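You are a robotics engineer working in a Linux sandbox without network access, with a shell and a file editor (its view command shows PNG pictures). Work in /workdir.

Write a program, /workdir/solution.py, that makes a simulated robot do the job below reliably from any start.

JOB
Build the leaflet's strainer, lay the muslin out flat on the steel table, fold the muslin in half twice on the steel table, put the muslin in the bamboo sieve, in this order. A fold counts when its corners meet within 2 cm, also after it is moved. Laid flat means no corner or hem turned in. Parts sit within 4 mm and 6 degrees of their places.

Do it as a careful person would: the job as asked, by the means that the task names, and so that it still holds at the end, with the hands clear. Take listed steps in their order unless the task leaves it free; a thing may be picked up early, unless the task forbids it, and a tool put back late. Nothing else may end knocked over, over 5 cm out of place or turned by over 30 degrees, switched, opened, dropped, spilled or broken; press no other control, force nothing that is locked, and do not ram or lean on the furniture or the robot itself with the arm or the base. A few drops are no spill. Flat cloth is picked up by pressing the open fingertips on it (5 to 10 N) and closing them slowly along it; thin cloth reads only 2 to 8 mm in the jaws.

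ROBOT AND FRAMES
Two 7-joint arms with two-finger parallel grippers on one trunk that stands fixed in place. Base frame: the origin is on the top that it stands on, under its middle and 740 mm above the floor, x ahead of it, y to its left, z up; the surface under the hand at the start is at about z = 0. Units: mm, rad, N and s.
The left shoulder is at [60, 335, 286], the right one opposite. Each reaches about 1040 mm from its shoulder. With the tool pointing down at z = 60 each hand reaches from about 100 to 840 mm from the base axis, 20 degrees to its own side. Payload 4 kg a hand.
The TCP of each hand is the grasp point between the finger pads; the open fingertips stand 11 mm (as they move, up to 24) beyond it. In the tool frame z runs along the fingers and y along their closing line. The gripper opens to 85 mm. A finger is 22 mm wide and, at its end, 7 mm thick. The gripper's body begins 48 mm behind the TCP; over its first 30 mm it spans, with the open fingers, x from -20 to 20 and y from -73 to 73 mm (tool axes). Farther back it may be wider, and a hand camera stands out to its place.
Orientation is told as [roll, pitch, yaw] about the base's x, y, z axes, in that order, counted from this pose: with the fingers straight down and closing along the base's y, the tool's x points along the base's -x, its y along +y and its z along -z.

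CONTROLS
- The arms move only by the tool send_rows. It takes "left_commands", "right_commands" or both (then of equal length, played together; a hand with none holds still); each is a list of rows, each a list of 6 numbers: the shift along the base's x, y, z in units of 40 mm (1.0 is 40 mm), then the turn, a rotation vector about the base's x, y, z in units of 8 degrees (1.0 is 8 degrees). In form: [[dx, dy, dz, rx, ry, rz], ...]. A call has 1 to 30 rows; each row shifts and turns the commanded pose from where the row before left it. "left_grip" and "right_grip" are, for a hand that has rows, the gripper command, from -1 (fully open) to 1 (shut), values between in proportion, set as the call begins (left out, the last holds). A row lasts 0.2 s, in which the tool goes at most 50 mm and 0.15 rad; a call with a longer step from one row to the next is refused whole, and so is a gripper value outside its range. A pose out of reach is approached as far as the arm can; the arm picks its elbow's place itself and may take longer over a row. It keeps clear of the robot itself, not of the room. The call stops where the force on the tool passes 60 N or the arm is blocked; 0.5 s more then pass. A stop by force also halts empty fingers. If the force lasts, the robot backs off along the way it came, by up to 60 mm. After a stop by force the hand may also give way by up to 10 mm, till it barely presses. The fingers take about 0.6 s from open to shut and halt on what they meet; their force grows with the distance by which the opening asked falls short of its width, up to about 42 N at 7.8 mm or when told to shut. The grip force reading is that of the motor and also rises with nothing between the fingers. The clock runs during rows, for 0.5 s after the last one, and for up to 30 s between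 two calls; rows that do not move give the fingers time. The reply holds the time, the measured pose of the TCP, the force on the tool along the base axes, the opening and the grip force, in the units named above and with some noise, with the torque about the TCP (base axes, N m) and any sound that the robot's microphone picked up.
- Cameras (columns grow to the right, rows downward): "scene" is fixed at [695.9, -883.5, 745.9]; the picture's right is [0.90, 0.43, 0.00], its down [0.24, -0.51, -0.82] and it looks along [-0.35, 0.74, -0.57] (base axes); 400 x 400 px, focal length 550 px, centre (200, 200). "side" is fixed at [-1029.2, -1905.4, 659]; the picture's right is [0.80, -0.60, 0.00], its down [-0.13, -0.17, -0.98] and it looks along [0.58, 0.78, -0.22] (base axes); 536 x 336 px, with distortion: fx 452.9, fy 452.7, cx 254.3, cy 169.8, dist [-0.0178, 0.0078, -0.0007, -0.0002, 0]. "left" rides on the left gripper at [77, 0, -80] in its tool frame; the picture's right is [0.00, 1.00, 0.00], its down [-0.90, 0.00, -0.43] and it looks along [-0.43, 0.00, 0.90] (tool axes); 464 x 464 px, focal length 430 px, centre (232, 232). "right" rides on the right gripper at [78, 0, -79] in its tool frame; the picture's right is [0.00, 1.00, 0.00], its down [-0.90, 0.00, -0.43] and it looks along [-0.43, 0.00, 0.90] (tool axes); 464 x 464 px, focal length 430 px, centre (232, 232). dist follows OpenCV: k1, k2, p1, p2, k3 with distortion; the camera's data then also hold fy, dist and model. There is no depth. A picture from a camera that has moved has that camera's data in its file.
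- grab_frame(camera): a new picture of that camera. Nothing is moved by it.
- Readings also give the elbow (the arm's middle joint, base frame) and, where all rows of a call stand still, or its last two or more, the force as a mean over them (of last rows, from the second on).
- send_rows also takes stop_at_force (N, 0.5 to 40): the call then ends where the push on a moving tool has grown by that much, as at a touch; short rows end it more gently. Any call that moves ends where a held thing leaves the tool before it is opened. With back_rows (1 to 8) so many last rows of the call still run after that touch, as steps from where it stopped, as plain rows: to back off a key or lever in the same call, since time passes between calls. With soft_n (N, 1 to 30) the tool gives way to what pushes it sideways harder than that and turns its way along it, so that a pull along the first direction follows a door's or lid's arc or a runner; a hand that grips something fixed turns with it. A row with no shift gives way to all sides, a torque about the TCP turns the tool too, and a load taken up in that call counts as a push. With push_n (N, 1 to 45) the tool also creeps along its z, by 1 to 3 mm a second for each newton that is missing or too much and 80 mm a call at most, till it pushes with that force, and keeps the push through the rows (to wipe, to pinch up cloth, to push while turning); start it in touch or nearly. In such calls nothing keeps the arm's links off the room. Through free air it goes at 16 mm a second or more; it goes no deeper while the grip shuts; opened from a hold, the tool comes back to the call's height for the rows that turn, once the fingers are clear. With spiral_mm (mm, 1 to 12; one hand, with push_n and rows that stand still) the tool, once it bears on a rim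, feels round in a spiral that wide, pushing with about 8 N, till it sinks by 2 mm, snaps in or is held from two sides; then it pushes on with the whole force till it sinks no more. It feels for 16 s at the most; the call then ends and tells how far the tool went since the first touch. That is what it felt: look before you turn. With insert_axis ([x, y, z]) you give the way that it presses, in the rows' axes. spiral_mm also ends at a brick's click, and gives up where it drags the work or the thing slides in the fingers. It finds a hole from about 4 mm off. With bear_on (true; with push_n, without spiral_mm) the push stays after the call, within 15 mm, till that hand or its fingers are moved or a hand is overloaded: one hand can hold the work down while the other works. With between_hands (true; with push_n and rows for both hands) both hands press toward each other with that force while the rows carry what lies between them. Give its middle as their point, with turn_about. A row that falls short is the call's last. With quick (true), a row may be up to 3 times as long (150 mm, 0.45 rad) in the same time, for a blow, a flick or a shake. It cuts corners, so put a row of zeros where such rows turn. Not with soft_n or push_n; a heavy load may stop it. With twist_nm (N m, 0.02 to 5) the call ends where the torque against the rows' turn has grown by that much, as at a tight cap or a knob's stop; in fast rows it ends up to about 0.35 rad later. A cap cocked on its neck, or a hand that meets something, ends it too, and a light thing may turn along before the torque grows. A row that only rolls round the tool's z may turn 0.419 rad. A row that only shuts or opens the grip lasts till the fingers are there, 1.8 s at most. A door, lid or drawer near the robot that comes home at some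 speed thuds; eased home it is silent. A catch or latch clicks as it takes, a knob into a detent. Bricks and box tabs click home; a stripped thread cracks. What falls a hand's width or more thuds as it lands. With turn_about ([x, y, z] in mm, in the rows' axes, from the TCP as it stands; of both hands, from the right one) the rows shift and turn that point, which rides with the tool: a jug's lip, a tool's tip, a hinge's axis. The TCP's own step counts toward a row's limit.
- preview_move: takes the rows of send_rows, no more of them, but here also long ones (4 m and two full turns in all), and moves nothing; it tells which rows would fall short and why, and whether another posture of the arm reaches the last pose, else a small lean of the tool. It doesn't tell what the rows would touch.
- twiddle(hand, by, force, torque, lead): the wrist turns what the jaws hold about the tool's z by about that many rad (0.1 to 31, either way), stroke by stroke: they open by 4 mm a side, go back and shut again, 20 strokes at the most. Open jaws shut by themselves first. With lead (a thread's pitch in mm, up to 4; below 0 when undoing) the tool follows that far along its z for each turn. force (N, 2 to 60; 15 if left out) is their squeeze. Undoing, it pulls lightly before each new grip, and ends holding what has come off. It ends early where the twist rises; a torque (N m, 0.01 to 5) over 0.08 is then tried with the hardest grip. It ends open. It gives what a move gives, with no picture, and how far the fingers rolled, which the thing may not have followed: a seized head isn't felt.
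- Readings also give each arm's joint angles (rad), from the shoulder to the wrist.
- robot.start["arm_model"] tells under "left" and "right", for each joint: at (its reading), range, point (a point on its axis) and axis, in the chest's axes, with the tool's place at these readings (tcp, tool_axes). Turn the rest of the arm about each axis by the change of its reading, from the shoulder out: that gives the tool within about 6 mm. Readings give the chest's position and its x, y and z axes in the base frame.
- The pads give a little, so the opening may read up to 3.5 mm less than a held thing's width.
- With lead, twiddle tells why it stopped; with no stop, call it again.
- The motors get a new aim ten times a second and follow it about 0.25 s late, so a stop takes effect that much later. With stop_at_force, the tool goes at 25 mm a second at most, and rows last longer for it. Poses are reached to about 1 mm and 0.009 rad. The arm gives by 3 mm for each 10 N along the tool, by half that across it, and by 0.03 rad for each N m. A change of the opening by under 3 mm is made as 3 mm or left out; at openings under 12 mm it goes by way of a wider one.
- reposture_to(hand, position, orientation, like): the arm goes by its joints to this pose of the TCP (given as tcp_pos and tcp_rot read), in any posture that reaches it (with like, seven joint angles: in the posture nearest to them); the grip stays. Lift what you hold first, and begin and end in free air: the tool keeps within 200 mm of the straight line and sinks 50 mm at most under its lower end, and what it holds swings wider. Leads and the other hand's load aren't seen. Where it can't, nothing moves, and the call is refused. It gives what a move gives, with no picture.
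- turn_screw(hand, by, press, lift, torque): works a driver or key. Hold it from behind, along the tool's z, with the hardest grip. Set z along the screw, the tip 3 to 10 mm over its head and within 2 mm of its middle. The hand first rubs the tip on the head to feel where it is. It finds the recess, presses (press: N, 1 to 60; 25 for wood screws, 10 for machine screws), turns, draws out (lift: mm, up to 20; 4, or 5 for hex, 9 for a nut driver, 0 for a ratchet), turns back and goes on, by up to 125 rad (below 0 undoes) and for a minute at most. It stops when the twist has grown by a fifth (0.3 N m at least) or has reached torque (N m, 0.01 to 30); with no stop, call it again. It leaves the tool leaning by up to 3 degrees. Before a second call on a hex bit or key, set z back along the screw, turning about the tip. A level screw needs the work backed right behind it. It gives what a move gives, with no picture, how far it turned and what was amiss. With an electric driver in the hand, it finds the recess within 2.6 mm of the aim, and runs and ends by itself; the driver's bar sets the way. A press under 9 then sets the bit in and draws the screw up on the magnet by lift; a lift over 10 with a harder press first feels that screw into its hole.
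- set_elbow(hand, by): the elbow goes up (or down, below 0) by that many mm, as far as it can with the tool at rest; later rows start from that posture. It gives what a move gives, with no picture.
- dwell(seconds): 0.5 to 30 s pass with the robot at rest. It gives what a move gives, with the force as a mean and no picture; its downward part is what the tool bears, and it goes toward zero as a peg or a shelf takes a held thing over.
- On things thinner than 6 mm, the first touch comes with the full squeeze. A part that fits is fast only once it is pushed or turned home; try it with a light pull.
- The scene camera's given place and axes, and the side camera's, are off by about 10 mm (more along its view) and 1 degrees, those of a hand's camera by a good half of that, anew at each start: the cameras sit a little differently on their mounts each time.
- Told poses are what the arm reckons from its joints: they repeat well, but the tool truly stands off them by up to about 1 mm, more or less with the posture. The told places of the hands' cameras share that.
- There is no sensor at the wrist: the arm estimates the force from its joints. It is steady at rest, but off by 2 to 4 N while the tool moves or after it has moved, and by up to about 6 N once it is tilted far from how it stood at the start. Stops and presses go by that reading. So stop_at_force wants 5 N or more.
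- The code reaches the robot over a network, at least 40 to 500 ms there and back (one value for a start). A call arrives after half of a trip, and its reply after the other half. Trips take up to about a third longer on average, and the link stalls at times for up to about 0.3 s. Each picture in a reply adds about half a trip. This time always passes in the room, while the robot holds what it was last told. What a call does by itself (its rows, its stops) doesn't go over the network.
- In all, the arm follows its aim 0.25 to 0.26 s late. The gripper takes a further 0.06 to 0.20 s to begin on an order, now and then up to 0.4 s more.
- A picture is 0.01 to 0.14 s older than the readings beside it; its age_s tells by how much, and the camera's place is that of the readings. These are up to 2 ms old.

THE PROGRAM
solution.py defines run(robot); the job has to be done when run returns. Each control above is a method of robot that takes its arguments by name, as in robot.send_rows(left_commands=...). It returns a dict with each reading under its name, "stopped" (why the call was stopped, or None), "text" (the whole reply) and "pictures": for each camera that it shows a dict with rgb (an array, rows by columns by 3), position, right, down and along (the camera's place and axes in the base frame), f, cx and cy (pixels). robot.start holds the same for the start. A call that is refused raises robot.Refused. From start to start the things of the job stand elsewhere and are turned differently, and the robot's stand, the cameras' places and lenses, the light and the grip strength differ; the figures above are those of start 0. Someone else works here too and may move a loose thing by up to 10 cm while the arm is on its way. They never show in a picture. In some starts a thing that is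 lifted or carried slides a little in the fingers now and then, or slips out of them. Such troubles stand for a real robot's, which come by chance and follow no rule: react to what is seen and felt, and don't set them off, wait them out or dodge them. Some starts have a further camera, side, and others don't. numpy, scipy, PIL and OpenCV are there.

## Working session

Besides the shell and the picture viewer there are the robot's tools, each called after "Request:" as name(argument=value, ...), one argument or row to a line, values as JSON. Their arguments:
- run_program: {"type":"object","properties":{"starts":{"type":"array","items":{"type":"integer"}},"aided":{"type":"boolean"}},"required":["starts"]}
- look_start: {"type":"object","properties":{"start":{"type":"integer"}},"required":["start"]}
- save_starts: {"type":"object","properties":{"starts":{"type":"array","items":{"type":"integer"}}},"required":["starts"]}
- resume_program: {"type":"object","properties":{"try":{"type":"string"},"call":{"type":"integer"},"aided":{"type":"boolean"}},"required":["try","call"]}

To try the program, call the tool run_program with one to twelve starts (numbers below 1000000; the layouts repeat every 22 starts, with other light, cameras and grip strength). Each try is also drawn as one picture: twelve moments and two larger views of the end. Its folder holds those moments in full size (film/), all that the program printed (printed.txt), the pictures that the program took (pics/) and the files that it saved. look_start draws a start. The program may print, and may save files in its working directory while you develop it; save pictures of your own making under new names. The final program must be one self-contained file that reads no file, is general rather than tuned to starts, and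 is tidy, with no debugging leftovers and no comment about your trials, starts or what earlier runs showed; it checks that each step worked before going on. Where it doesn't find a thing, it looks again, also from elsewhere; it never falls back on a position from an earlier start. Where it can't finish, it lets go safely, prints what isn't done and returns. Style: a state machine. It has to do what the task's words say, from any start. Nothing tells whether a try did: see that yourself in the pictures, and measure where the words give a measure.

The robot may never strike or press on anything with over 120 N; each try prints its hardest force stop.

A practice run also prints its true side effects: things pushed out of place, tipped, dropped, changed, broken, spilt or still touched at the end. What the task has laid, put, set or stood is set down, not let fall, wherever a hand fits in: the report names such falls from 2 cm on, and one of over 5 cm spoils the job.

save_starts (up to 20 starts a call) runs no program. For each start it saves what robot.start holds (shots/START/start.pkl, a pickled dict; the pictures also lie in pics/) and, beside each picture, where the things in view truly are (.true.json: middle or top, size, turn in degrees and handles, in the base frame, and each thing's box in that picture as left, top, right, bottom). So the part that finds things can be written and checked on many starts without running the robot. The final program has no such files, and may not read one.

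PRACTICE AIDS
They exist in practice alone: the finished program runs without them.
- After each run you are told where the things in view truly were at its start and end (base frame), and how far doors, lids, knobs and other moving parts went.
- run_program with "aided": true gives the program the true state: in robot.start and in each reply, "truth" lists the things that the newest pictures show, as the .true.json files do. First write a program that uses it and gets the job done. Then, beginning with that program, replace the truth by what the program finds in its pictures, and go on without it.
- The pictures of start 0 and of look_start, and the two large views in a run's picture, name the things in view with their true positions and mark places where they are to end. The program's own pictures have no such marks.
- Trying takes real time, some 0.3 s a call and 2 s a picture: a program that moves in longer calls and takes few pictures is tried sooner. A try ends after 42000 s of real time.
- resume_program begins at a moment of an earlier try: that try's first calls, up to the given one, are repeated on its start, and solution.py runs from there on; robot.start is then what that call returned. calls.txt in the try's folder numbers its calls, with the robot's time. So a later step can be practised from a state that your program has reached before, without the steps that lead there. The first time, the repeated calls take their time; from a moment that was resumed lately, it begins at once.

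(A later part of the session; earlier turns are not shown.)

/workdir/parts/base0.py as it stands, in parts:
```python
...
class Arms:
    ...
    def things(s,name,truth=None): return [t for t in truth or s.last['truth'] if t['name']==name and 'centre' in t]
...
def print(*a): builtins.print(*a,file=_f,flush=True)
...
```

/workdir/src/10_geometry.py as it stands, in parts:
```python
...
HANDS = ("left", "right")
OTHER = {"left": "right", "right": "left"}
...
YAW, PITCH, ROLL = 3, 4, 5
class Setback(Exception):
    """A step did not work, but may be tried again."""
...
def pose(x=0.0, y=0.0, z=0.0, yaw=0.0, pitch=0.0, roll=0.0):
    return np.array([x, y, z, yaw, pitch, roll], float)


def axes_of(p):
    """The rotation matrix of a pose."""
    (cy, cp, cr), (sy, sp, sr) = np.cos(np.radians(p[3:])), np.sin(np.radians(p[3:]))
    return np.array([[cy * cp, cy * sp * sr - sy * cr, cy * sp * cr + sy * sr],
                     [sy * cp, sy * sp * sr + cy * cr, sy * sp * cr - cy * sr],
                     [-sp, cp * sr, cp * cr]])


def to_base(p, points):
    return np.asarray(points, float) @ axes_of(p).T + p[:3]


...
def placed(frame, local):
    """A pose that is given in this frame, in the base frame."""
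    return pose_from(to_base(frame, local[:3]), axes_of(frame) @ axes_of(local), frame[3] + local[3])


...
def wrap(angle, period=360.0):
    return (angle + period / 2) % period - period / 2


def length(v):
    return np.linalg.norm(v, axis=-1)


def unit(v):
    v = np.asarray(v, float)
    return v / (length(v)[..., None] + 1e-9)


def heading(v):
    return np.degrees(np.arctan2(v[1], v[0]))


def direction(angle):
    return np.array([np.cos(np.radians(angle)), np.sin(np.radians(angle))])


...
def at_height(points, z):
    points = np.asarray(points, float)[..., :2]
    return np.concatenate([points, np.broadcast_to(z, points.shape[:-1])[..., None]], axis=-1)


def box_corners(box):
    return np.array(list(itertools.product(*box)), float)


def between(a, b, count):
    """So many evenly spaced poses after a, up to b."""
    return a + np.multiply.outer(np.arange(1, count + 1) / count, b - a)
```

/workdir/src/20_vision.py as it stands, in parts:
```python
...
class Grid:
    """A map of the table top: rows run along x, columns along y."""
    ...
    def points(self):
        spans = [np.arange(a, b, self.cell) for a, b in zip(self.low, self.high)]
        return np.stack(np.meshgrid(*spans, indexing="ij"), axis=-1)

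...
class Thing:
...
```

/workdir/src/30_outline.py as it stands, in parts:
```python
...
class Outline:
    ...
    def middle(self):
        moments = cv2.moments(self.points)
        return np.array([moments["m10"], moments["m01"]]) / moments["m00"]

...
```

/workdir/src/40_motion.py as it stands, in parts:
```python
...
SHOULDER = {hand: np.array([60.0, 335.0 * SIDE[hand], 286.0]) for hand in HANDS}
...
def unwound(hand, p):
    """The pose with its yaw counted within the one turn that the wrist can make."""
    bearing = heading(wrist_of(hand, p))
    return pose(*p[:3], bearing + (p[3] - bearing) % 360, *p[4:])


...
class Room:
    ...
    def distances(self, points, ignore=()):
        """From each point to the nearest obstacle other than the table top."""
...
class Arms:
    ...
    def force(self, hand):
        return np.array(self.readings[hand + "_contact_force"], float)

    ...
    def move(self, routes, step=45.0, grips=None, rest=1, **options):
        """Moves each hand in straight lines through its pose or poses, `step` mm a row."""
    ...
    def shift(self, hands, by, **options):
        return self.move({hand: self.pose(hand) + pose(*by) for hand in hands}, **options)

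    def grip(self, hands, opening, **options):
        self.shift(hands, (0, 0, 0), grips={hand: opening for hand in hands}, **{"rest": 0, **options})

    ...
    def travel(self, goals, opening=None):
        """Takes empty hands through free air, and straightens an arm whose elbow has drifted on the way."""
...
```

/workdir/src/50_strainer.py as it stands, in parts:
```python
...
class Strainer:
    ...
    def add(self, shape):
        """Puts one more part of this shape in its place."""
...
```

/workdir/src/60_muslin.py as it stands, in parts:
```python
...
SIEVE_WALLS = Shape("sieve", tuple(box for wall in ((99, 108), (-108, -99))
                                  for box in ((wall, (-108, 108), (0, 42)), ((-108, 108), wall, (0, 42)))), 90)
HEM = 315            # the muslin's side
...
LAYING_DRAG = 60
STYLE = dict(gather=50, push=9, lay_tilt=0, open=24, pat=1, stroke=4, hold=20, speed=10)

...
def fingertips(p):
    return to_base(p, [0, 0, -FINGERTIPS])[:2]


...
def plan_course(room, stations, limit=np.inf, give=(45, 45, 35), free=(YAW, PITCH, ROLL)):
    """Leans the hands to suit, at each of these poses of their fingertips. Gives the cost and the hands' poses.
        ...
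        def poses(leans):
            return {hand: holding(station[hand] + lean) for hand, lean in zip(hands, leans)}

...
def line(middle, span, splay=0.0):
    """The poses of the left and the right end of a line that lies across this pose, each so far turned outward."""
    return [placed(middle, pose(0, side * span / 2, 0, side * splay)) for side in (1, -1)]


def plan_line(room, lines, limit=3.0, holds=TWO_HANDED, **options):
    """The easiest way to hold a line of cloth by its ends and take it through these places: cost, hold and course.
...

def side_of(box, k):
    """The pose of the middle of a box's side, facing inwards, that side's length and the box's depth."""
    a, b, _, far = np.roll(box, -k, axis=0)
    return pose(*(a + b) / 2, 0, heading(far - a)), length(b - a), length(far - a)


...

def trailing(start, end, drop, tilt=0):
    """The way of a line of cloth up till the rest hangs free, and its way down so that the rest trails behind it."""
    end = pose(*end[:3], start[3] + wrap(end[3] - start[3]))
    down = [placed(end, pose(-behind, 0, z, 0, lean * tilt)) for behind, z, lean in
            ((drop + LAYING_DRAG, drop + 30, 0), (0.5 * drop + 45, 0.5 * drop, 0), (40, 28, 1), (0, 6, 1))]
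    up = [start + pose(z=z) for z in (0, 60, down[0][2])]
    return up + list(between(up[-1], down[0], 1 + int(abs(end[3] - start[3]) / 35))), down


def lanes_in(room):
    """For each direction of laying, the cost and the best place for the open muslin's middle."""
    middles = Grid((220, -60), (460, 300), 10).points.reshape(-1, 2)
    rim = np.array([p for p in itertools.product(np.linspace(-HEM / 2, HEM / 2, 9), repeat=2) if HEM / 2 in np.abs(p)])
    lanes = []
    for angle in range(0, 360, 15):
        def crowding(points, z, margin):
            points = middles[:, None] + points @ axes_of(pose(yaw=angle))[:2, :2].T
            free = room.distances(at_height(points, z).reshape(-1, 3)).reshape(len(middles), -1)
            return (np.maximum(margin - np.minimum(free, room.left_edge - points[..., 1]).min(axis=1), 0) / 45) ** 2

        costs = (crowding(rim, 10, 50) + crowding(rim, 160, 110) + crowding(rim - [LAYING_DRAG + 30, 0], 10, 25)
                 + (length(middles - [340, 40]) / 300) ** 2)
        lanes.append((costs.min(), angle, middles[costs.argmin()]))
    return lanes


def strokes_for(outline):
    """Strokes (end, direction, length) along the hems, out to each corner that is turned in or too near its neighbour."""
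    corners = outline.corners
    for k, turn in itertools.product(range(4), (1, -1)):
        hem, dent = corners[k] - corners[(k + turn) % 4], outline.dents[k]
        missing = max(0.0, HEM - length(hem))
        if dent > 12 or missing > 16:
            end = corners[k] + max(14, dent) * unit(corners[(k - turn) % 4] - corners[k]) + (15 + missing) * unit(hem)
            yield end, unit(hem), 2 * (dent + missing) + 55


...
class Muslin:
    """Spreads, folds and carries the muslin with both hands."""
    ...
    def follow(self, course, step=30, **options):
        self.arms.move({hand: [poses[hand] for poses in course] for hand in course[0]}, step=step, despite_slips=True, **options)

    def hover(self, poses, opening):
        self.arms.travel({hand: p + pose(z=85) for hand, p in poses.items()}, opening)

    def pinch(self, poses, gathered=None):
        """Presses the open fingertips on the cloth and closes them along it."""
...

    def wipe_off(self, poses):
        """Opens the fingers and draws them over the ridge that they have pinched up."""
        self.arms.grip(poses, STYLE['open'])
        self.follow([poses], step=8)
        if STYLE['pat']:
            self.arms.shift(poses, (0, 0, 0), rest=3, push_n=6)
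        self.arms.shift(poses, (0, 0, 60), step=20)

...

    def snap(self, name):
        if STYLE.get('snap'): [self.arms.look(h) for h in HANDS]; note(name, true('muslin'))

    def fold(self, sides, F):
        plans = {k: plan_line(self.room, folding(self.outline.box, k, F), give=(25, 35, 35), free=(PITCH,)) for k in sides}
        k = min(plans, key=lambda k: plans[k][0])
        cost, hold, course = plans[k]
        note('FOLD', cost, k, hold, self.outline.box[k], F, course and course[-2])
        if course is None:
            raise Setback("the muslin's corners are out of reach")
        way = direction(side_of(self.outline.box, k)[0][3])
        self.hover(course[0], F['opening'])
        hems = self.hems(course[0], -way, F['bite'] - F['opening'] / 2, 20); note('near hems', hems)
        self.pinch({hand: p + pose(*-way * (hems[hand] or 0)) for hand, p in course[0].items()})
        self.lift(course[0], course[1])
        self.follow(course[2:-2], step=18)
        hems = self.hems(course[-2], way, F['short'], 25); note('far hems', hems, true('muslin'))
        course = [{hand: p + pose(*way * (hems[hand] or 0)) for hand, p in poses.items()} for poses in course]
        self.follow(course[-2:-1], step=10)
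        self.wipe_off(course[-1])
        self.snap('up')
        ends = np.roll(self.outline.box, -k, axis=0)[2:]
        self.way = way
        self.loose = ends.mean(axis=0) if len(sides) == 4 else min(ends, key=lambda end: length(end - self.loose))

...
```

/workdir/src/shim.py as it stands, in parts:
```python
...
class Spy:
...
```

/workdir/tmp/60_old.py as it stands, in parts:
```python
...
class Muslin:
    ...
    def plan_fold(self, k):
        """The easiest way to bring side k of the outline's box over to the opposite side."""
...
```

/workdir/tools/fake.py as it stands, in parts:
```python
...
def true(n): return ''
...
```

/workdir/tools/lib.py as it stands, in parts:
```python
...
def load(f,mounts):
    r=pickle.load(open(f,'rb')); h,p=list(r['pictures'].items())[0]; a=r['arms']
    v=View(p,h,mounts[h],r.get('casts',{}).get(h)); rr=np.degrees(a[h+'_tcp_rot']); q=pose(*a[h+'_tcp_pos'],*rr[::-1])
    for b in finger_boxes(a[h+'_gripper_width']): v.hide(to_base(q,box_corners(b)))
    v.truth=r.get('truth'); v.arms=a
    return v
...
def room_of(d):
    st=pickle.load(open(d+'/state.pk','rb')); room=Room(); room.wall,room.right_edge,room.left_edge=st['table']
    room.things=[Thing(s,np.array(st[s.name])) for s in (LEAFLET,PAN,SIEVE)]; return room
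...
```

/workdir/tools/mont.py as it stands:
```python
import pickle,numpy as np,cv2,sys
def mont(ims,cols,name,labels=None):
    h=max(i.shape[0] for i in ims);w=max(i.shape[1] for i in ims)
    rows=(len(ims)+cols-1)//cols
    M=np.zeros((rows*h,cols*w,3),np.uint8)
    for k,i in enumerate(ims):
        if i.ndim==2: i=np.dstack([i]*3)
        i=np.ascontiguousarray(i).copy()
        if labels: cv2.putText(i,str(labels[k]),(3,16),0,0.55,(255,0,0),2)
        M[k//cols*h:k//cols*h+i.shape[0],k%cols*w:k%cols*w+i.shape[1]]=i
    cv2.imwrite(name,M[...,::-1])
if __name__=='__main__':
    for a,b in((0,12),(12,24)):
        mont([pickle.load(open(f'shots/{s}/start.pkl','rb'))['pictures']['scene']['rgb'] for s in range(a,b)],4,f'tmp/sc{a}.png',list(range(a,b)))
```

View /workdir/tmp/v.png

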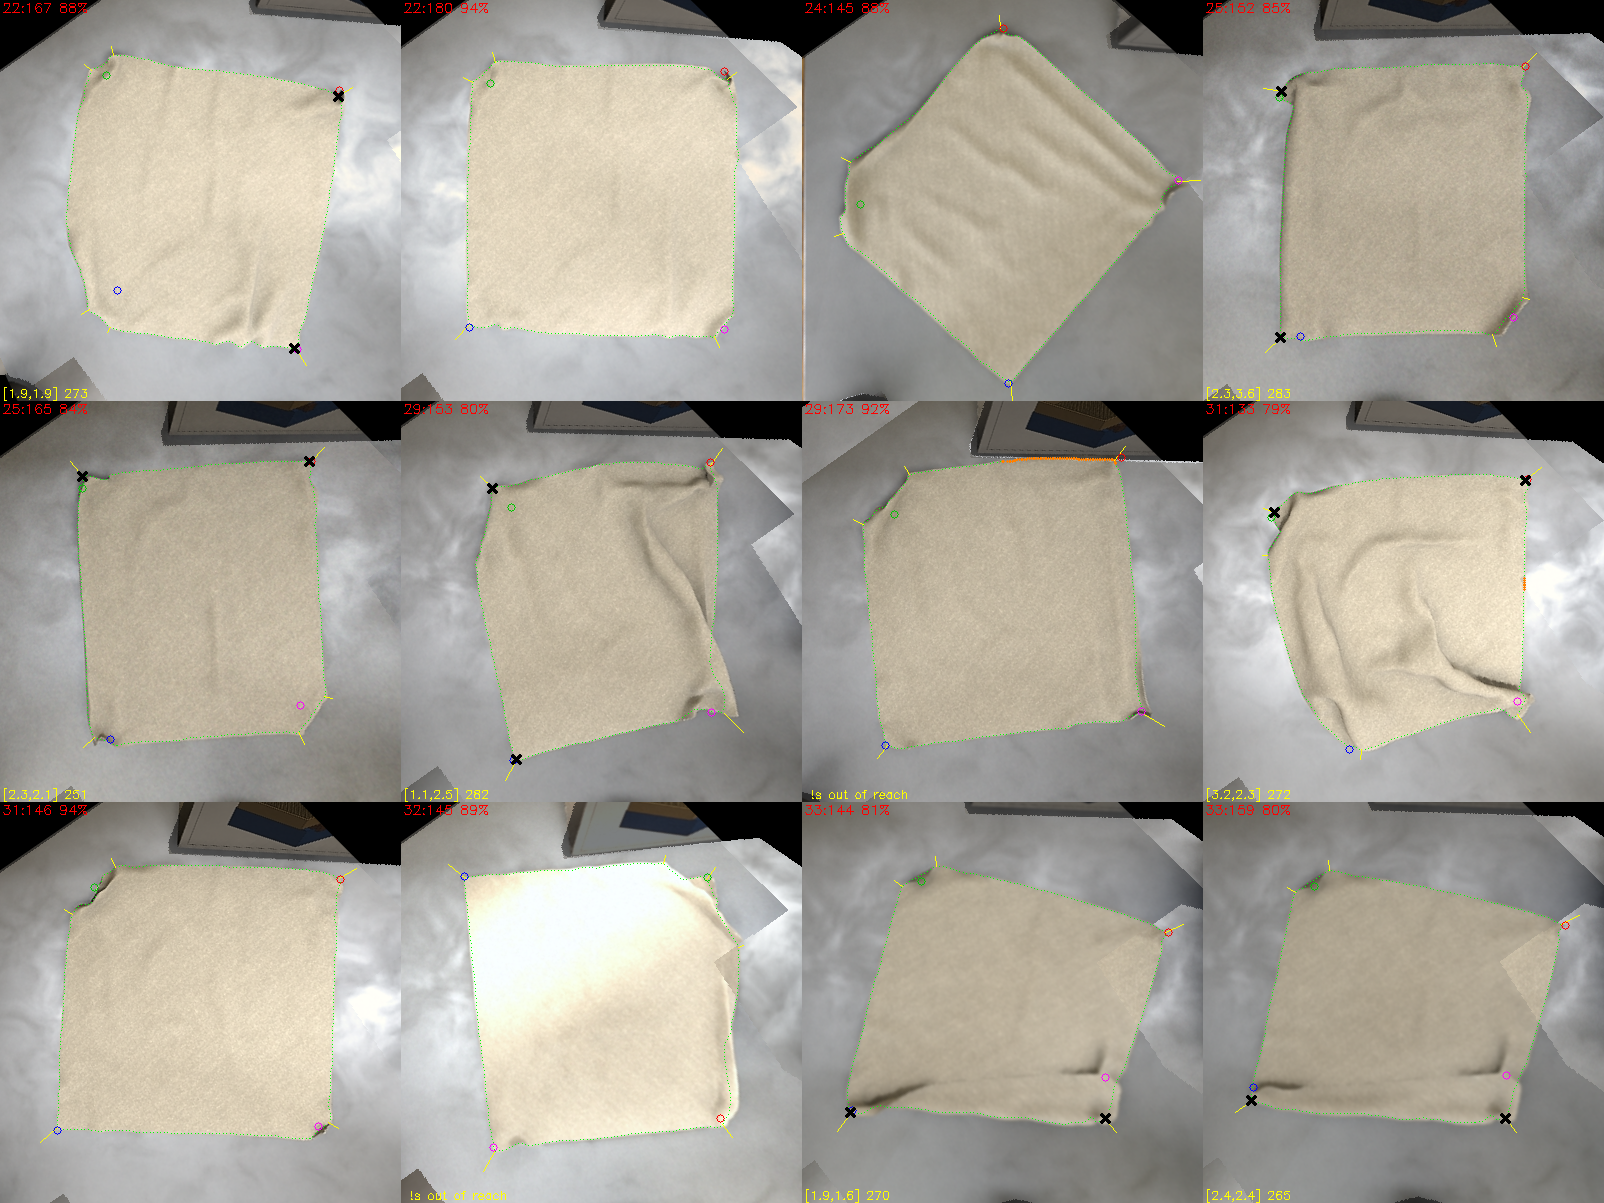

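```bash
cd /workdir; python3 tools/looks.py 6 1.7 runs/034_start34:1:4 runs/034_start30:1:4 runs/034_start30:3:6 runs/034_start26:2:5 runs/034_start29:3:6 runs/034_start26:8:11 runs/034_start31:7:10 runs/034_start32:3:6
```

```text
(no output)
```

View /workdir/tmp/v.png

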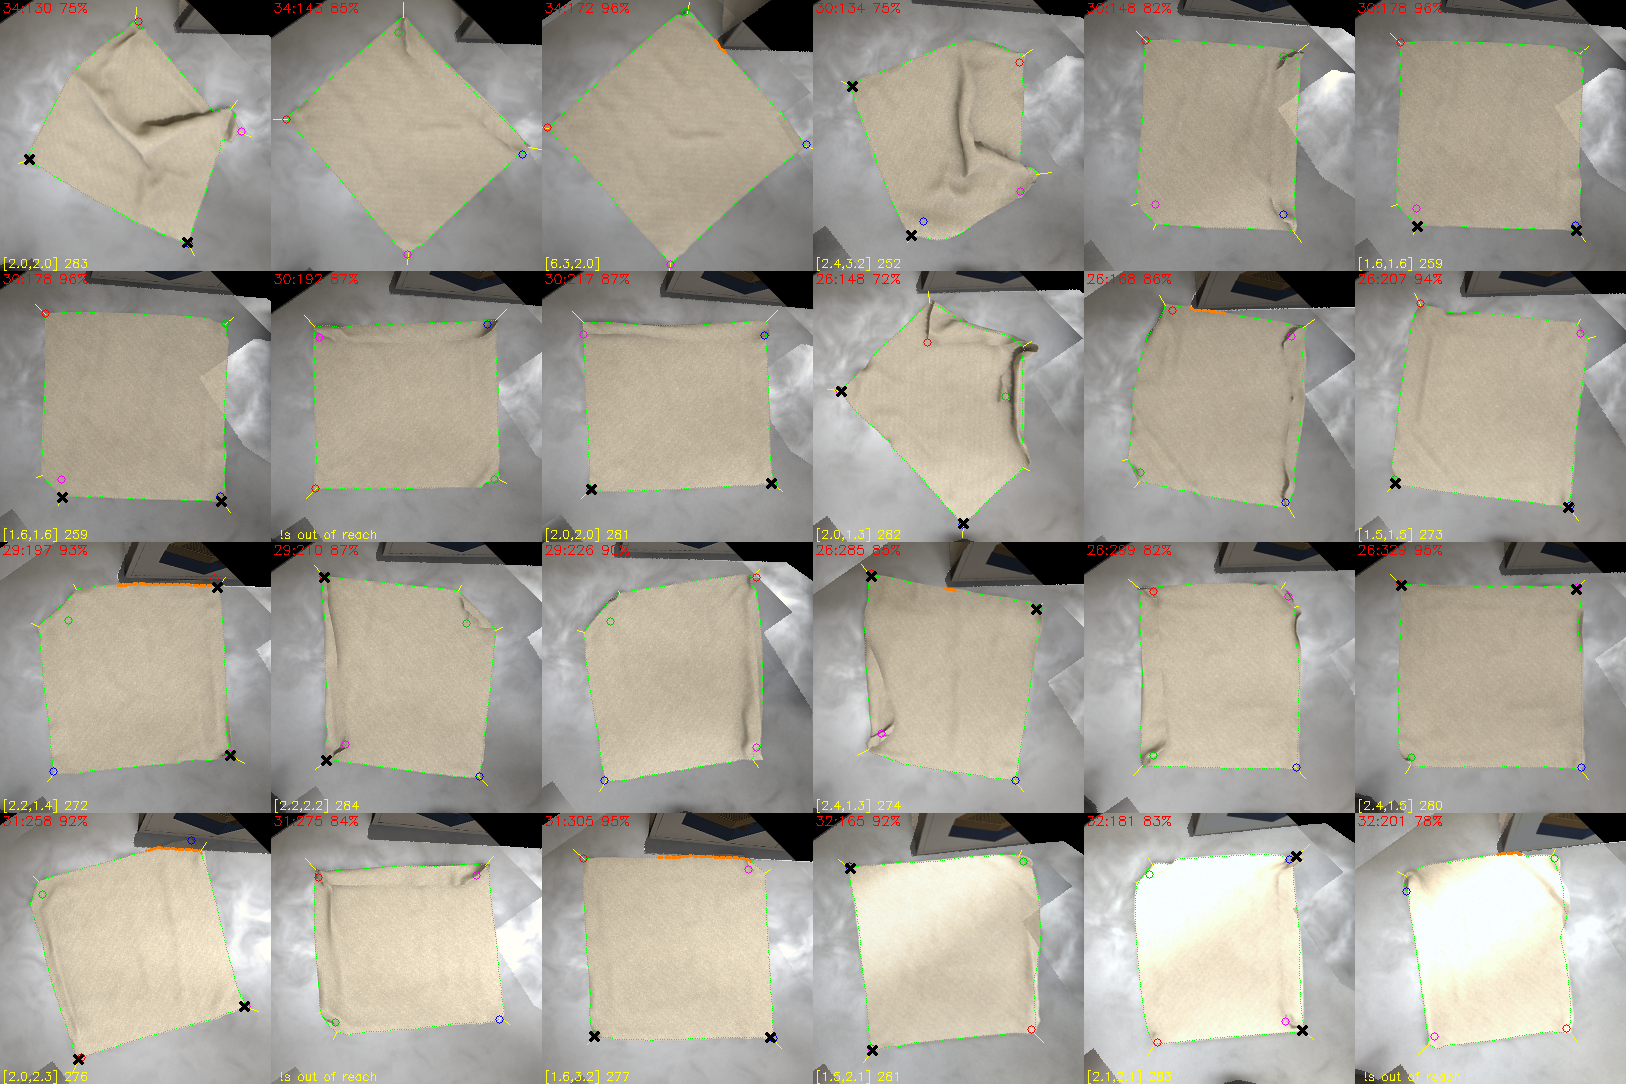

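```bash
cd /workdir; python3 - <<'E'
import re,glob,numpy as np
R=[]
for f in glob.glob('runs/034_*/log.txt'):
    for l in open(f):
        if '] stroke ' in l:
            a=[np.array(x.split(),float) for x in re.findall(r'\[([-\d. ]+)\]',l.split('] ',1)[1])]
            R.append([a[1][2],a[2][2],np.hypot(*a[2][:2]),a[3][2],abs(a[0][4]),abs(a[0][5])])
R=np.array(R); print(len(R)); print(np.percentile(R,[0,5,25,50,75,95,100],axis=0).round(1))
E
python3 - <<'E'
import pickle,glob,numpy as np
for d in sorted(glob.glob('/workdir/runs/034_*')):
    st=pickle.load(open(d+'/state.pk','rb')); print(d[-7:],st['leaflet'][[0,1,3]],st['pan'][:2].round(),st['table'])
E
python3 - <<'E'
import json,glob
for s in range(22):
    T={}
    for f in glob.glob(f'/workdir/shots/{s}/pics/*.true.json')+glob.glob(f'/workdir/shots/{s}/*.true.json'):
        j=json.load(open(f))
        for t in (j if isinstance(j,list) else j.get('things',[])):
            if 'centre' in t: T[t['name']]=t
    print(s,[ (T[k]['centre'][:2],T[k].get('yaw')) for k in ('strainer leaflet','blue syrup pan') if k in T])
E
```

```text
139
[[-2.4 -2.1  0.1 16.4  0.   0. ]
 [-1.1 -1.4  0.5 18.8  0.   0. ]
 [-0.4  0.7  1.3 19.4  0.   0. ]
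 [ 0.   2.   2.1 19.9  0.   0. ]
 [ 0.8  3.9  3.6 20.6  0.   0. ]
 [ 5.2  5.5 14.2 21.8  6.6  6. ]
 [12.3 11.2 25.5 23.9 12.  18. ]]
start22 [ 518.  -167.    -4.5] [ 340. -370.] (np.float64(731.0), np.float64(-506.0), np.float64(400.0))
start24 [ 500.  -170.    -4.5] [ 340. -370.] (np.float64(731.0), np.float64(-503.0), np.float64(505.0))
start25 [ 494.  -122.     1.5] [ 341. -368.] (np.float64(728.0), np.float64(-506.0), np.float64(400.0))
start26 [ 494.  -134.     1.5] [ 339. -320.] (np.float64(728.0), np.float64(-455.0), np.float64(448.0))
start27 [ 482.  -128.    -1.5] [ 341. -320.] (np.float64(731.0), np.float64(-455.0), np.float64(448.0))
start28 [ 515.  -140.     1.5] [ 340. -320.] (np.float64(728.0), np.float64(-455.0), np.float64(451.0))
start29 [497.  -92.   -1.5] [ 340. -320.] (np.float64(731.0), np.float64(-455.0), np.float64(451.0))
start30 [ 512.  -110.    -4.5] [ 340. -320.] (np.float64(728.0), np.float64(-455.0), np.float64(451.0))
start31 [ 524. -107.   -3.] [ 339. -371.] (np.float64(728.0), np.float64(-506.0), np.float64(400.0))
start32 [ 506. -128.    6.] [ 340. -320.] (np.float64(728.0), np.float64(-455.0), np.float64(448.0))
start33 [ 509.  -158.    -1.5] [ 341. -320.] (np.float64(728.0), np.float64(-455.0), np.float64(451.0))
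start34 [ 506.  -173.    -1.5] [ 339. -319.] (np.float64(731.0), np.float64(-455.0), np.float64(451.0))
0 [([612.0, -175.0], -95.0), ([340.0, -370.0], 0.0)]
1 [([545.0, -37.0], -93.0), ([290.0, -270.0], 0.0)]
2 [([595.0, -178.0], -95.0), ([340.0, -370.0], 0.0)]
3 [([590.0, -122.0], -89.0), ([340.0, -370.0], 0.0)]
4 [([591.0, -132.0], -88.0), ([340.0, -320.0], 0.0)]
5 [([576.0, -129.0], -91.0), ([340.0, -320.0], 0.0)]
6 [([612.0, -137.0], -88.0), ([340.0, -320.0], 0.0)]
7 [([593.0, -94.0], -91.0), ([340.0, -320.0], 0.0)]
8 [([608.0, -121.0], -95.0), ([340.0, -320.0], 0.0)]
9 [([620.0, -114.0], -93.0), ([340.0, -370.0], 0.0)]
10 [([600.0, -118.0], -83.0), ([340.0, -320.0], 0.0)]
11 [([605.0, -160.0], -92.0), ([340.0, -320.0], 0.0)]
12 [([602.0, -176.0], -91.0), ([340.0, -320.0], 0.0)]
13 [([607.0, -159.0], -96.0), ([340.0, -320.0], 0.0)]
14 [([590.0, -178.0], -91.0), ([340.0, -320.0], 0.0)]
15 [([609.0, -188.0], -90.0), ([340.0, -370.0], 0.0)]
16 [([613.0, -194.0], -93.0), ([340.0, -320.0], 0.0)]
17 [([594.0, -169.0], -86.0), ([340.0, -320.0], 0.0)]
18 [([599.0, -168.0], -94.0), ([340.0, -370.0], 0.0)]
19 [([587.0, -141.0], -87.0), ([340.0, -320.0], 0.0)]
20 [([538.0, -112.0], -87.0), ([290.0, -370.0], 0.0)]
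21 [([619.0, -98.0], -88.0), ([340.0, -320.0], 0.0)]
```

```bash
cd /workdir; cp src/60_muslin.py tmp/60_old4.py; python3 - <<'E'
s=open('src/60_muslin.py').read()
def rep(a,b,new):
    global s
    i=s.index(a); j=s.index(b,i) if b else len(s); s=s[:i]+new+s[j:]
rep("def side_of(box, k):","def trailing(",'''def edge_pose(left, right):
    """The pose midway between two points that has them to its left and its right."""
    return pose(*(left + right)[:2] / 2, 0, heading(left - right) - 90)


def folding(corners, F):
    """The way of the first two corners over to the other two."""
    a, b, c, d = corners
    start, end = placed(edge_pose(a, b), pose(F['bite'] - F['opening'] / 2)), placed(edge_pose(d, c), pose(-F['short']))
    way = pose(*(end - start)[:3], wrap(end[YAW] - start[YAW]))
    run, spans = length(way[:2]), np.array([length(a - b), length(d - c)]) - 2 * F['side']
    arc = ((0.04, 0.09 * run, 0), (0.25, 0.29 * run, 0), (0.48, 0.37 * run, 0.2), (0.7, 0.3 * run, 0.6),
           (1 - 30 / run, 38 + F['z'], 1), (1, F['z'], 1))
    return [line(start - pose(pitch=F['roll']), spans[0])] + [
        line(start + share * way + pose(z=z, pitch=F['tilt'] * tilt), min(spans[0] - F['slack'], spans[1])) for share, z, tilt in arc]


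def halved(corners):
    """The corners once the first two lie on the other two, beginning with the crease's ends."""
    a, b, c, d = corners
    return np.array([(a + d) / 2, (b + c) / 2, c, d])


def stowing(corners, sieve, turn, F):
    """The way of the folded muslin's first two corners up and into the sieve, where they trail the rest behind them."""
    a, b, c, d = corners
    side, depth = edge_pose(a, b), length(a + b - c - d) / 2
    floor = pose(*sieve[:2], sieve[2] + 4, side[3] + wrap(sieve[3] + turn - side[3]))
    end = F['inset'] - depth / 2 + 15
    lift = [placed(side, pose(F['inset'] + ahead, 0, z, 0, -F['roll'] * (z == 0))) for ahead, z in ((0, 0), (4, 45), (50, 130), (90, 190))]
    lay = [placed(floor, pose(end + behind, 0, z, 0, -tilt)) for behind, z, tilt in
           ((158 - F['inset'], 225, 0), (158 - F['inset'], 160 - F['inset'], 0), (70, 95, 0), (20, 42, F['tilt'] / 2), (0, F['z'], F['tilt']))]
    carry = between(lift[-1], lay[0], 4)[:-1]
    carry[:, 2] = lay[0][2]
    return [line(p, length(a - b) - 2 * F['side'] - F['slack'] * (p[2] > 0)) for p in lift + list(carry) + lay]


''')
rep("def lanes_in(room):","def strokes_for",'''def lanes_in(room):
    """For each direction of laying, the cost and the best place for the open muslin's middle."""
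    middles = Grid((220, -60), (460, 300), 10).points.reshape(-1, 2)
    rim = np.array([p for p in itertools.product(np.linspace(-HEM / 2, HEM / 2, 9), repeat=2) if HEM / 2 in np.abs(p)])
    corners = box_corners([(-HEM / 2, HEM / 2)] * 2)
    lanes = []
    for angle in range(0, 360, 15):
        def laid(points):
            return middles[:, None] + points @ axes_of(pose(yaw=angle))[:2, :2].T

        def crowding(points, z, margin):
            free = room.distances(at_height(laid(points), z).reshape(-1, 3)).reshape(len(middles), -1)
            return (np.maximum(margin - np.minimum(free, z + room.left_edge - laid(points)[..., 1]).min(axis=1), 0) / 45) ** 2

        cramped = sum(np.maximum(0, 230 - length(laid(corners) - shoulder[:2]).min(axis=1)) for shoulder in SHOULDER.values())
        costs = (crowding(rim, 10, 55) + crowding(corners, 10, 75) + crowding(corners, 160, 110) + (cramped / 90) ** 2
                 + crowding(rim - [LAYING_DRAG + 30, 0], 10, 25) / 2)
        lanes.append((costs.min(), angle, middles[costs.argmin()]))
    return lanes


''')
rep("    def fold(self, sides, F):",None,'''    def plan_fold(self, corners, F, limit=4.0):
        return plan_line(self.room, folding(corners, F), limit, give=(25, 35, 35), free=(PITCH,))

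    def plan_stowing(self, corners, sieve, F):
        best = 4.0, None, None
        for turn in range(0, 360, 90):
            plan = plan_line(self.room, stowing(corners, sieve.pose, turn, F), best[0], give=(25, 35, 35), free=(PITCH,))
            best = plan if plan[2] else best
        return best

    def fold(self, first, F, F2=None):
        corners = self.outline.corners
        options = []
        for k in range(4) if first else (1, 3):
            turned = np.roll(corners, -k, axis=0)
            cost, hold, course = self.plan_fold(turned, F)
            if course:
                after = min(self.plan_fold(np.roll(halved(turned), j, axis=0), F2)[0] for j in (1, 3)) if first else 0
                options.append((cost + min(after, 5), turned, course, cost))
        if not options:
            raise Setback("the muslin's corners are out of reach")
        cost, corners, course, own = min(options, key=lambda option: option[0])
        note('FOLD', own, cost, F, course[-1])
        way = direction(edge_pose(*corners[:2])[YAW])
        self.hover(course[0], F['opening'])
        hems = self.hems(course[0], -way, F['bite'] - F['opening'] / 2, 20); note('near hems', hems)
        grasp = {hand: p + pose(*-way * (hems[hand] or 0)) for hand, p in course[0].items()}
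        rel('b', grasp, way)
        self.pinch(grasp)
        self.lift(grasp, course[1])
        self.follow(course[2:-1], step=18)
        way = direction(edge_pose(*corners[:1:-1])[YAW])
        hems = self.hems(course[-1], way, F['short'] - F['drag'], 22); note('far hems', hems)
        down = {hand: p + pose(*way * ((hems[hand] or hems[OTHER[hand]] or 0) - F['drag'])) for hand, p in course[-1].items()}
        self.follow([down], step=10)
        self.snap('down'); rel('d', down, way)
        self.arms.grip(HANDS, F['open'])
        self.arms.shift(HANDS, (0, 0, 60), step=20)
        self.snap('up'); rel('o', down, way)
        self.way = way

    def stow(self, sieve, F):
        corners = max((np.roll(self.outline.box, k, axis=0) for k in range(4)), key=lambda c: direction(edge_pose(*c[:2])[YAW]) @ self.way)
        cost, hold, course = self.plan_stowing(corners, sieve, F)
        note('STOW', cost, F, hold, course and course[-1])
        if course is None:
            raise Setback("the folded muslin is out of reach")
        way = direction(edge_pose(*corners[:2])[YAW])
        self.hover(course[0], F['opening'])
        hems = self.hems(course[0], -way, F['inset'], 20); note('near hems', hems)
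        self.pinch({hand: p + pose(*-way * (hems[hand] or 0)) for hand, p in course[0].items()})
        self.follow(course[1:-4], step=25)
        self.arms.robot.grab_frame(camera='scene'); note('hanging', true('muslin'))
        self.follow(course[-4:], step=15)
        self.arms.grip(HANDS, F['open'])
        self.arms.shift(HANDS, (0, 0, 90), step=15)
        self.snap('up')
''')
rep("    def wipe_off(self, poses):","    def snap(",'''    def plan_stroke(self, end, outward, run):
        best, plan = 2.0, None
        for back, (stroker, holder), flip, yaw in itertools.product((140, 180), (HANDS, HANDS[::-1]), (90, 270, 0, 180), (180, 120, 240)):
            extra = 0.4 * (flip % 180 == 0)
            hold = unwound(holder, pose(*end - min(run + back, HEM) * outward, 0, yaw))
            first = unwound(stroker, placed(pose(*end - run * outward, 0, heading(outward), -STYLE['plough']), pose(yaw=flip)))
            if extra < best:
                cost, course = plan_course(self.room, [{holder: hold, stroker: first + pose(*ahead * outward)} for ahead in (0, run)],
                                           best - extra, give=(45, 25, 35))
                if course:
                    best, plan = cost + extra - 0.05, (stroker, holder, course)
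        return best, plan

    def smooth(self, end, outward, run):
        """Holds the cloth down with one hand, and strokes it outward with the other, for this run up to the end."""
        arms, (best, plan) = self.arms, self.plan_stroke(end, outward, run)
        if plan is None:
            raise Setback("a corner of the muslin is out of reach")
        stroker, holder, (first, last) = plan
        arms.travel({hand: p + pose(z=60) for hand, p in first.items()}, 0)
        arms.move({hand: p + pose(z=3) for hand, p in first.items()}, step=20)
        arms.shift([holder], (0, 0, 0), rest=3, push_n=STYLE['hold'], bear_on=True)
        if STYLE['stroke']:
            arms.move({stroker: last[stroker] + pose(z=3)}, step=STYLE['speed'], push_n=STYLE['stroke'])
        else:
            arms.move({stroker: [first[stroker] + pose(z=1.5), last[stroker] + pose(z=1.5)]}, step=STYLE['speed'])
        note('stroke', best, stroker, first[stroker], arms.pose(stroker) - last[stroker], arms.force(stroker), arms.force(holder))
        arms.shift(HANDS, (0, 0, 60), step=30)

''')
s=s.replace("STYLE = dict(gather=50,","STYLE = dict(plough=0, gather=50,")
s=s.replace("yield end, unit(hem), 2 * (dent + missing) + 55","yield end, unit(hem), min(2 * (dent + missing) + 55, 150)")
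open('src/60_muslin.py','w').write(s)
E
cat >> src/shim.py <<'E'
def rel(name,poses,way):
    T=[t['own_corners'] for t in Spy.truth if t['name']=='muslin']
    if not T: return
    C=np.array(T[0]); out=[]
    for h,p in poses.items():
        f=fingertips(p); o=unit(f-fingertips(poses[OTHER[h]]))
        out+=[f"{h[0]}{i}({(q[:2]-f)@way:.0f},{(q[:2]-f)@o:.0f},{q[2]:.0f})" for i,q in enumerate(C) if length(q[:2]-f)<60]
    note('rel',name,*out)
E
cat > tools/t_lanes.py <<'E'
exec(open('/workdir/tools/lib.py').read())
note=lambda *a:None
ds={}
for d in sorted(glob.glob('/workdir/runs/*/state.pk')):
    if 'casts' in pickle.load(open(d,'rb')): ds[int(d.split('start')[1].split('/')[0])%22]=d[:-9]
F1=dict(side=20,bite=26,opening=34,roll=2,short=15,z=7,tilt=25,slack=1); F2=dict(side=22,bite=28,opening=36,roll=3,short=15,z=10,tilt=25,slack=1)
FS=dict(side=20,inset=10,opening=40,roll=4,z=8,tilt=0,slack=3)
for k in map(int,sys.argv[1:]):
    if k not in ds: print(k,'none'); continue
    room=room_of(ds[k]); sieve=room.things[2]; room.things[2]=Thing(SIEVE_WALLS,sieve.pose); M=Muslin(None,room); t=time.time()
    L=sorted(M.lanes,key=lambda l:l[0]); print(k,room.things[0].pose[:2],room.things[1].pose[:2],[(round(float(c),2),a,m.tolist()) for c,a,m in L[:7]])
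    seen=set()
    for c,a,m in L[:8]:
        if a%90 in seen or len(seen)>1: continue
        seen.add(a%90)
        C=to_base(pose(*m,0,a),at_height(HEM/2*np.array([[1,1],[-1,1],[-1,-1],[1,-1]]),0))[:,:2]
        st=[M.plan_stroke(C[j]+14*unit(C[(j-tn)%4]-C[j])+15*unit(C[j]-C[(j+tn)%4]),unit(C[j]-C[(j+tn)%4]),110)[0] for j in range(4) for tn in (1,-1)]
        fo=[]
        for j in range(4):
            T=np.roll(C,j,axis=0); fo.append([M.plan_fold(T,F1)[0]]+[M.plan_fold(np.roll(halved(T),i,axis=0),F2)[0] for i in (1,3)])
        print('  ',a,'strokes',np.array(st),'folds',*np.array(fo),round(time.time()-t))
E
python3 tools/t_lanes.py 0 1 3 7 > tmp/o1.txt & python3 tools/t_lanes.py 5 9 20 16 > tmp/o2.txt; wait; cat tmp/o1.txt tmp/o2.txt
```

```text
0 [ 518. -167.] [ 340.4 -369.6] [(0.21, 60, [360, 130]), (0.21, 330, [360, 130]), (0.22, 45, [330, 120]), (0.27, 225, [330, 120]), (0.27, 315, [330, 120]), (0.3, 135, [320, 120]), (0.34, 255, [330, 30])]
   60 strokes [ 0.1  0.3 -0.   0.  -0.1 -0.1  0.1 -0. ] folds [0.4 1.7 0.4] [0.9 1.6 1.3] [0.5 0.5 2.7] [0.7 1.1 1.3] 19
   45 strokes [ 0.1  0.   0.2  0.1 -0.1  0.   0.1  0.1] folds [0.3 1.1 0.9] [0.3 0.8 0.8] [1.2 1.1 1.4] [0.2 0.6 2.2] 41
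1 [449. -32.] [ 292.1 -275.4] [(0.73, 60, [270, 220]), (0.85, 240, [270, 210]), (0.91, 150, [270, 220]), (1.02, 75, [290, 260]), (1.1, 165, [290, 260]), (1.62, 330, [270, 220]), (1.67, 255, [290, 240])]
   60 strokes [ 0.9  0.3  0.3  0.5 -0.1  0.3  0.3  0.1] folds [inf inf 0.5] [inf 3.6 inf] [2.9 1.3 inf] [0.4 inf 1.6] 25
   75 strokes [ 0.9  0.5  0.2  0.5 -0.1  0.2  0.4 -0.1] folds [inf inf 1.2] [inf 2.1 inf] [1.  1.6 inf] [0.9 inf 1.7] 45
3 [ 494. -122.] [ 340.6 -367.8] [(0.97, 120, [220, 110]), (0.98, 210, [220, 110]), (1.01, 270, [280, 0]), (1.01, 90, [280, 0]), (1.06, 180, [280, 0]), (1.07, 135, [260, 140]), (1.23, 105, [250, 60])]
   120 strokes [ 1.6  1.   0.   1.4  0.  -0.   0.5  0.2] folds [inf 1.4 0.5] [1.5 2.5 inf] [1.4 1.4 inf] [1.7 inf 3.6] 23
   270 strokes [ 0.2  0.1 -0.1 -0.1  0.3  0.   0.   0.3] folds [0.7 0.7 0.8] [0.5 inf 1.9] [1.8 0.7 1.3] [0.5 1.9 inf] 44
7 [497. -92.] [ 339.7 -320.5] [(0.38, 60, [320, 190]), (0.48, 150, [310, 190]), (0.5, 330, [320, 180]), (0.63, 225, [240, 160]), (0.69, 135, [240, 160]), (0.72, 240, [310, 180]), (0.76, 75, [330, 210])]
   60 strokes [ 0.4  0.2  0.2  0.2 -0.1  0.1  0.1  0.1] folds [0.4 inf 1.7] [inf 2.2 2.6] [1.  0.9 inf] [0.6 0.9 1.3] 24
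   225 strokes [-0.1  0.6  0.2 -0.   0.8  0.3  0.5  0.9] folds [2.4 3.2 2.5] [1.8 inf 1.7] [3.6 1.8 0.8] [1.2 1.9 inf] 53
5 [ 482. -128.] [ 340.6 -320.5] [(0.36, 60, [320, 180]), (0.41, 225, [270, 150]), (0.44, 330, [330, 180]), (0.46, 150, [310, 180]), (0.48, 135, [250, 160]), (0.61, 45, [280, 160]), (0.67, 240, [320, 170])]
   60 strokes [ 0.4  0.3  0.2  0.2 -0.1  0.   0.1 -0.1] folds [0.4 inf 0.8] [inf 2.1 2.5] [0.9 1.1 inf] [0.7 0.9 1.3] 23
   225 strokes [-0.1  0.3  0.4  0.1  0.4  0.2  0.9  0.3] folds [1.1 2.3 2.1] [0.9 1.3 0.6] [1.  2.5 1. ] [1.  1.3 inf] 54
9 [ 524. -107.] [ 339.4 -370.6] [(0.44, 120, [250, 100]), (0.58, 210, [240, 110]), (0.58, 300, [260, 90]), (0.6, 270, [310, 30]), (0.6, 90, [310, 30]), (0.61, 345, [350, 150]), (0.61, 75, [350, 150])]
   120 strokes [ 0.9  0.7  0.   0.5 -0.  -0.1  0.4  0. ] folds [1.6 0.3 0.4] [0.4 2.3 inf] [1.3 1.  1.4] [1.7 inf 2.2] 30
   270 strokes [-0.   0.2 -0.1 -0.1  0.2 -0.  -0.   0.5] folds [0.5 0.8 0.6] [0.3 3.4 0.8] [0.8 0.8 0.9] [0.4 0.9 inf] 50
20 [ 443. -116.] [ 290.2 -369.5] [(1.91, 135, [380, 130]), (1.93, 45, [380, 130]), (2.0, 150, [340, 150]), (2.03, 330, [340, 140]), (2.03, 60, [340, 150]), (2.06, 225, [380, 130]), (2.06, 315, [380, 130])]
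   135 strokes [ 0.1 -0.1  2.   0.   1.3  2.  -0.   0. ] folds [inf inf inf] [inf inf inf] [inf inf inf] [inf 1.1 1.3] 24
   150 strokes [0.1 0.1 1.1 0.2 0.1 0.5 0.2 0.2] folds [0.8 inf inf] [0.4 3.1 3.8] [1.4 inf inf] [1.3 0.6 inf] 49
16 [ 518. -191.] [ 338.9 -319.9] [(0.0, 60, [350, 170]), (0.0, 330, [350, 170]), (0.02, 240, [360, 150]), (0.04, 225, [340, 120]), (0.04, 315, [340, 120]), (0.04, 45, [340, 130]), (0.12, 135, [340, 120])]
   60 strokes [ 0.2  0.2  0.1  0.  -0.1  0.   0.1 -0.1] folds [0.4 inf 0.7] [inf 0.9 1.3] [1.8 0.5 inf] [1.  0.6 1.2] 20
   225 strokes [-0.1  0.  -0.   0.1  0.   0.   0.1  0.1] folds [1.5 1.  1.2] [0.6 0.6 2. ] [0.1 0.9 0.8] [0.6 0.9 0.8] 36
```

```bash
cd /workdir; python3 - <<'E'
s=open('src/60_muslin.py').read()
i=s.index("        def crowding(points, z, margin):"); j=s.index("        lanes.append(")
s=s[:i]+'''        def free(points, z):
            return room.distances(at_height(laid(points), z).reshape(-1, 3)).reshape(len(middles), -1)

        needs = ((free(rim, 10), 55, 45), (free(corners, 10), 70, 45), (free(rim, 160), 110, 55),
                 (free(rim - [LAYING_DRAG + 30, 0], 10), 25, 65), (room.left_edge - laid(corners)[..., 1], 40, 30),
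                 (length(laid(corners) - SHOULDER["left"][:2]), 230, 90))
        costs = sum((np.maximum(margin - distances.min(axis=1), 0) / scale) ** 2 for distances, margin, scale in needs)
'''+s[j:]
open('src/60_muslin.py','w').write(s)
E
sed -i 's/for c,a,m in L\[:7\]/for c,a,m in L[:5]/' tools/t_lanes.py
python3 tools/t_lanes.py 0 1 3 7 > tmp/o1.txt & python3 tools/t_lanes.py 5 9 20 16 > tmp/o2.txt; wait; cat tmp/o1.txt tmp/o2.txt
```

```text
0 [ 518. -167.] [ 340.4 -369.6] [(0.05, 240, [360, 150]), (0.05, 330, [360, 150]), (0.05, 60, [360, 150]), (0.08, 315, [330, 130]), (0.08, 225, [330, 130])]
   240 strokes [-0.1  0.   0.1 -0.1  0.1  0.1  0.   0.1] folds [1.2 0.8 inf] [0.8 0.6 1.1] [0.4 3.8 0.7] [2.8 1.3 1.3] 20
   315 strokes [-0.   0.1  0.1  0.   0.2  0.1 -0.1  0.1] folds [0.3 0.8 0.8] [2.1 1.2 1.2] [0.4 0.6 0.5] [0.1 1.  0.6] 37
1 [449. -32.] [ 292.1 -275.4] [(2.09, 240, [290, 200]), (2.14, 60, [290, 200]), (2.19, 150, [290, 200]), (2.71, 255, [300, 270]), (2.71, 75, [300, 270])]
   240 strokes [0.1 0.1 0.3 0.4 0.6 0.3 0.3 0.4] folds [0.7 1.4 inf] [1.3 inf 1.6] [inf inf  4.] [inf  3. inf] 17
   255 strokes [-0.1  0.4  0.4 -0.   0.6  0.4  0.2  0.5] folds [1.5 1.3 inf] [1.  inf 1.6] [inf inf 1.8] [inf 2.3 inf] 43
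3 [ 494. -122.] [ 340.6 -367.8] [(0.8, 270, [290, -40]), (0.81, 240, [320, 160]), (0.84, 330, [320, 160]), (0.91, 90, [290, -20]), (0.92, 180, [280, -40])]
   270 strokes [ 0.8  0.3  0.1  0.   0.3 -0.   0.3  0.3] folds [0.5 inf 2.2] [inf inf  1.] [2.3 1.5 inf] [1.2 1.8 inf] 18
   240 strokes [-0.1  0.   0.1  0.1  0.3  0.2  0.1  0.3] folds [1.5 0.8 3.6] [0.6 0.7 1.3] [0.5 3.  0.4] [1.4 2.2 inf] 37
7 [497. -92.] [ 339.7 -320.5] [(0.34, 240, [320, 190]), (0.35, 60, [320, 190]), (0.48, 330, [330, 190]), (0.49, 150, [320, 190]), (0.79, 75, [330, 220])]
   240 strokes [-0.1  0.1  0.1  0.1  0.4  0.2  0.2  0.2] folds [1.  0.9 inf] [0.6 0.9 1.3] [0.4 inf 1.7] [inf 2.2 2.6] 21
   75 strokes [ 0.5  0.3  0.1  0.2 -0.1  0.2  0.3 -0. ] folds [0.6 inf 0.4] [inf 1.9 inf] [1.8 0.5 inf] [1.7 0.7 1. ] 42
5 [ 482. -128.] [ 340.6 -320.5] [(0.28, 240, [330, 190]), (0.28, 60, [330, 190]), (0.35, 330, [330, 190]), (0.39, 150, [330, 190]), (0.71, 225, [280, 150])]
   240 strokes [-0.1  0.1  0.1 -0.1  0.3  0.2  0.2  0.1] folds [0.7 0.9 inf] [0.6 1.  1.9] [0.4 inf 0.5] [inf 2.9 2. ] 22
   225 strokes [-0.1  0.2  0.4  0.1  0.4  0.2  0.8  0.4] folds [2.  1.7 1.7] [0.2 0.9 2.6] [0.7 1.8 1.7] [0.4 1.1 3.2] 47
9 [ 524. -107.] [ 339.4 -370.6] [(0.23, 240, [340, 150]), (0.23, 330, [340, 150]), (0.24, 60, [340, 150]), (0.27, 270, [310, -20]), (0.31, 90, [310, -10])]
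   240 strokes [-0.1 -0.   0.1  0.1  0.2  0.2  0.1  0.1] folds [1.4 0.6 inf] [0.6 0.8 1.2] [0.2 2.1 0.4] [1.4 1.8 1.5] 24
   270 strokes [ 0.2  0.3 -0.1 -0.1  0.3 -0.   0.1  0.2] folds [0.5 0.8 1.4] [0.3 inf 0.8] [0.5 0.6 0.8] [0.5 0.8 3.4] 41
20 [ 443. -116.] [ 290.2 -369.5] [(2.12, 225, [250, 140]), (2.2, 135, [250, 140]), (2.33, 240, [280, 160]), (2.42, 150, [280, 160]), (2.46, 270, [240, -30])]
   225 strokes [0.1 0.3 0.7 0.9 0.7 0.3 1.3 0.5] folds [1.7 inf 2.3] [inf 3.8 2.4] [1.6 inf inf] [1.6 1.6 inf] 25
   240 strokes [-0.1  0.1  0.3  0.2  0.7  0.4  0.4  0.8] folds [1.8 2.1 2.2] [0.6 4.  inf] [2.4 1.3 2.6] [0.5 2.6 inf] 53
16 [ 518. -191.] [ 338.9 -319.9] [(0.0, 60, [350, 170]), (0.0, 240, [350, 170]), (0.0, 330, [350, 170]), (0.05, 225, [330, 130]), (0.05, 315, [330, 130])]
   60 strokes [ 0.2  0.2  0.1  0.  -0.1  0.   0.1 -0.1] folds [0.4 inf 0.7] [inf 0.9 1.3] [1.8 0.5 inf] [1.  0.6 1.2] 16
   225 strokes [-0.1  0.1 -0.   0.1  0.1  0.   0.2  0.1] folds [2.1 1.2 1.2] [0.4 0.6 0.5] [0.1 1.  0.8] [0.3 0.8 1. ] 33
```

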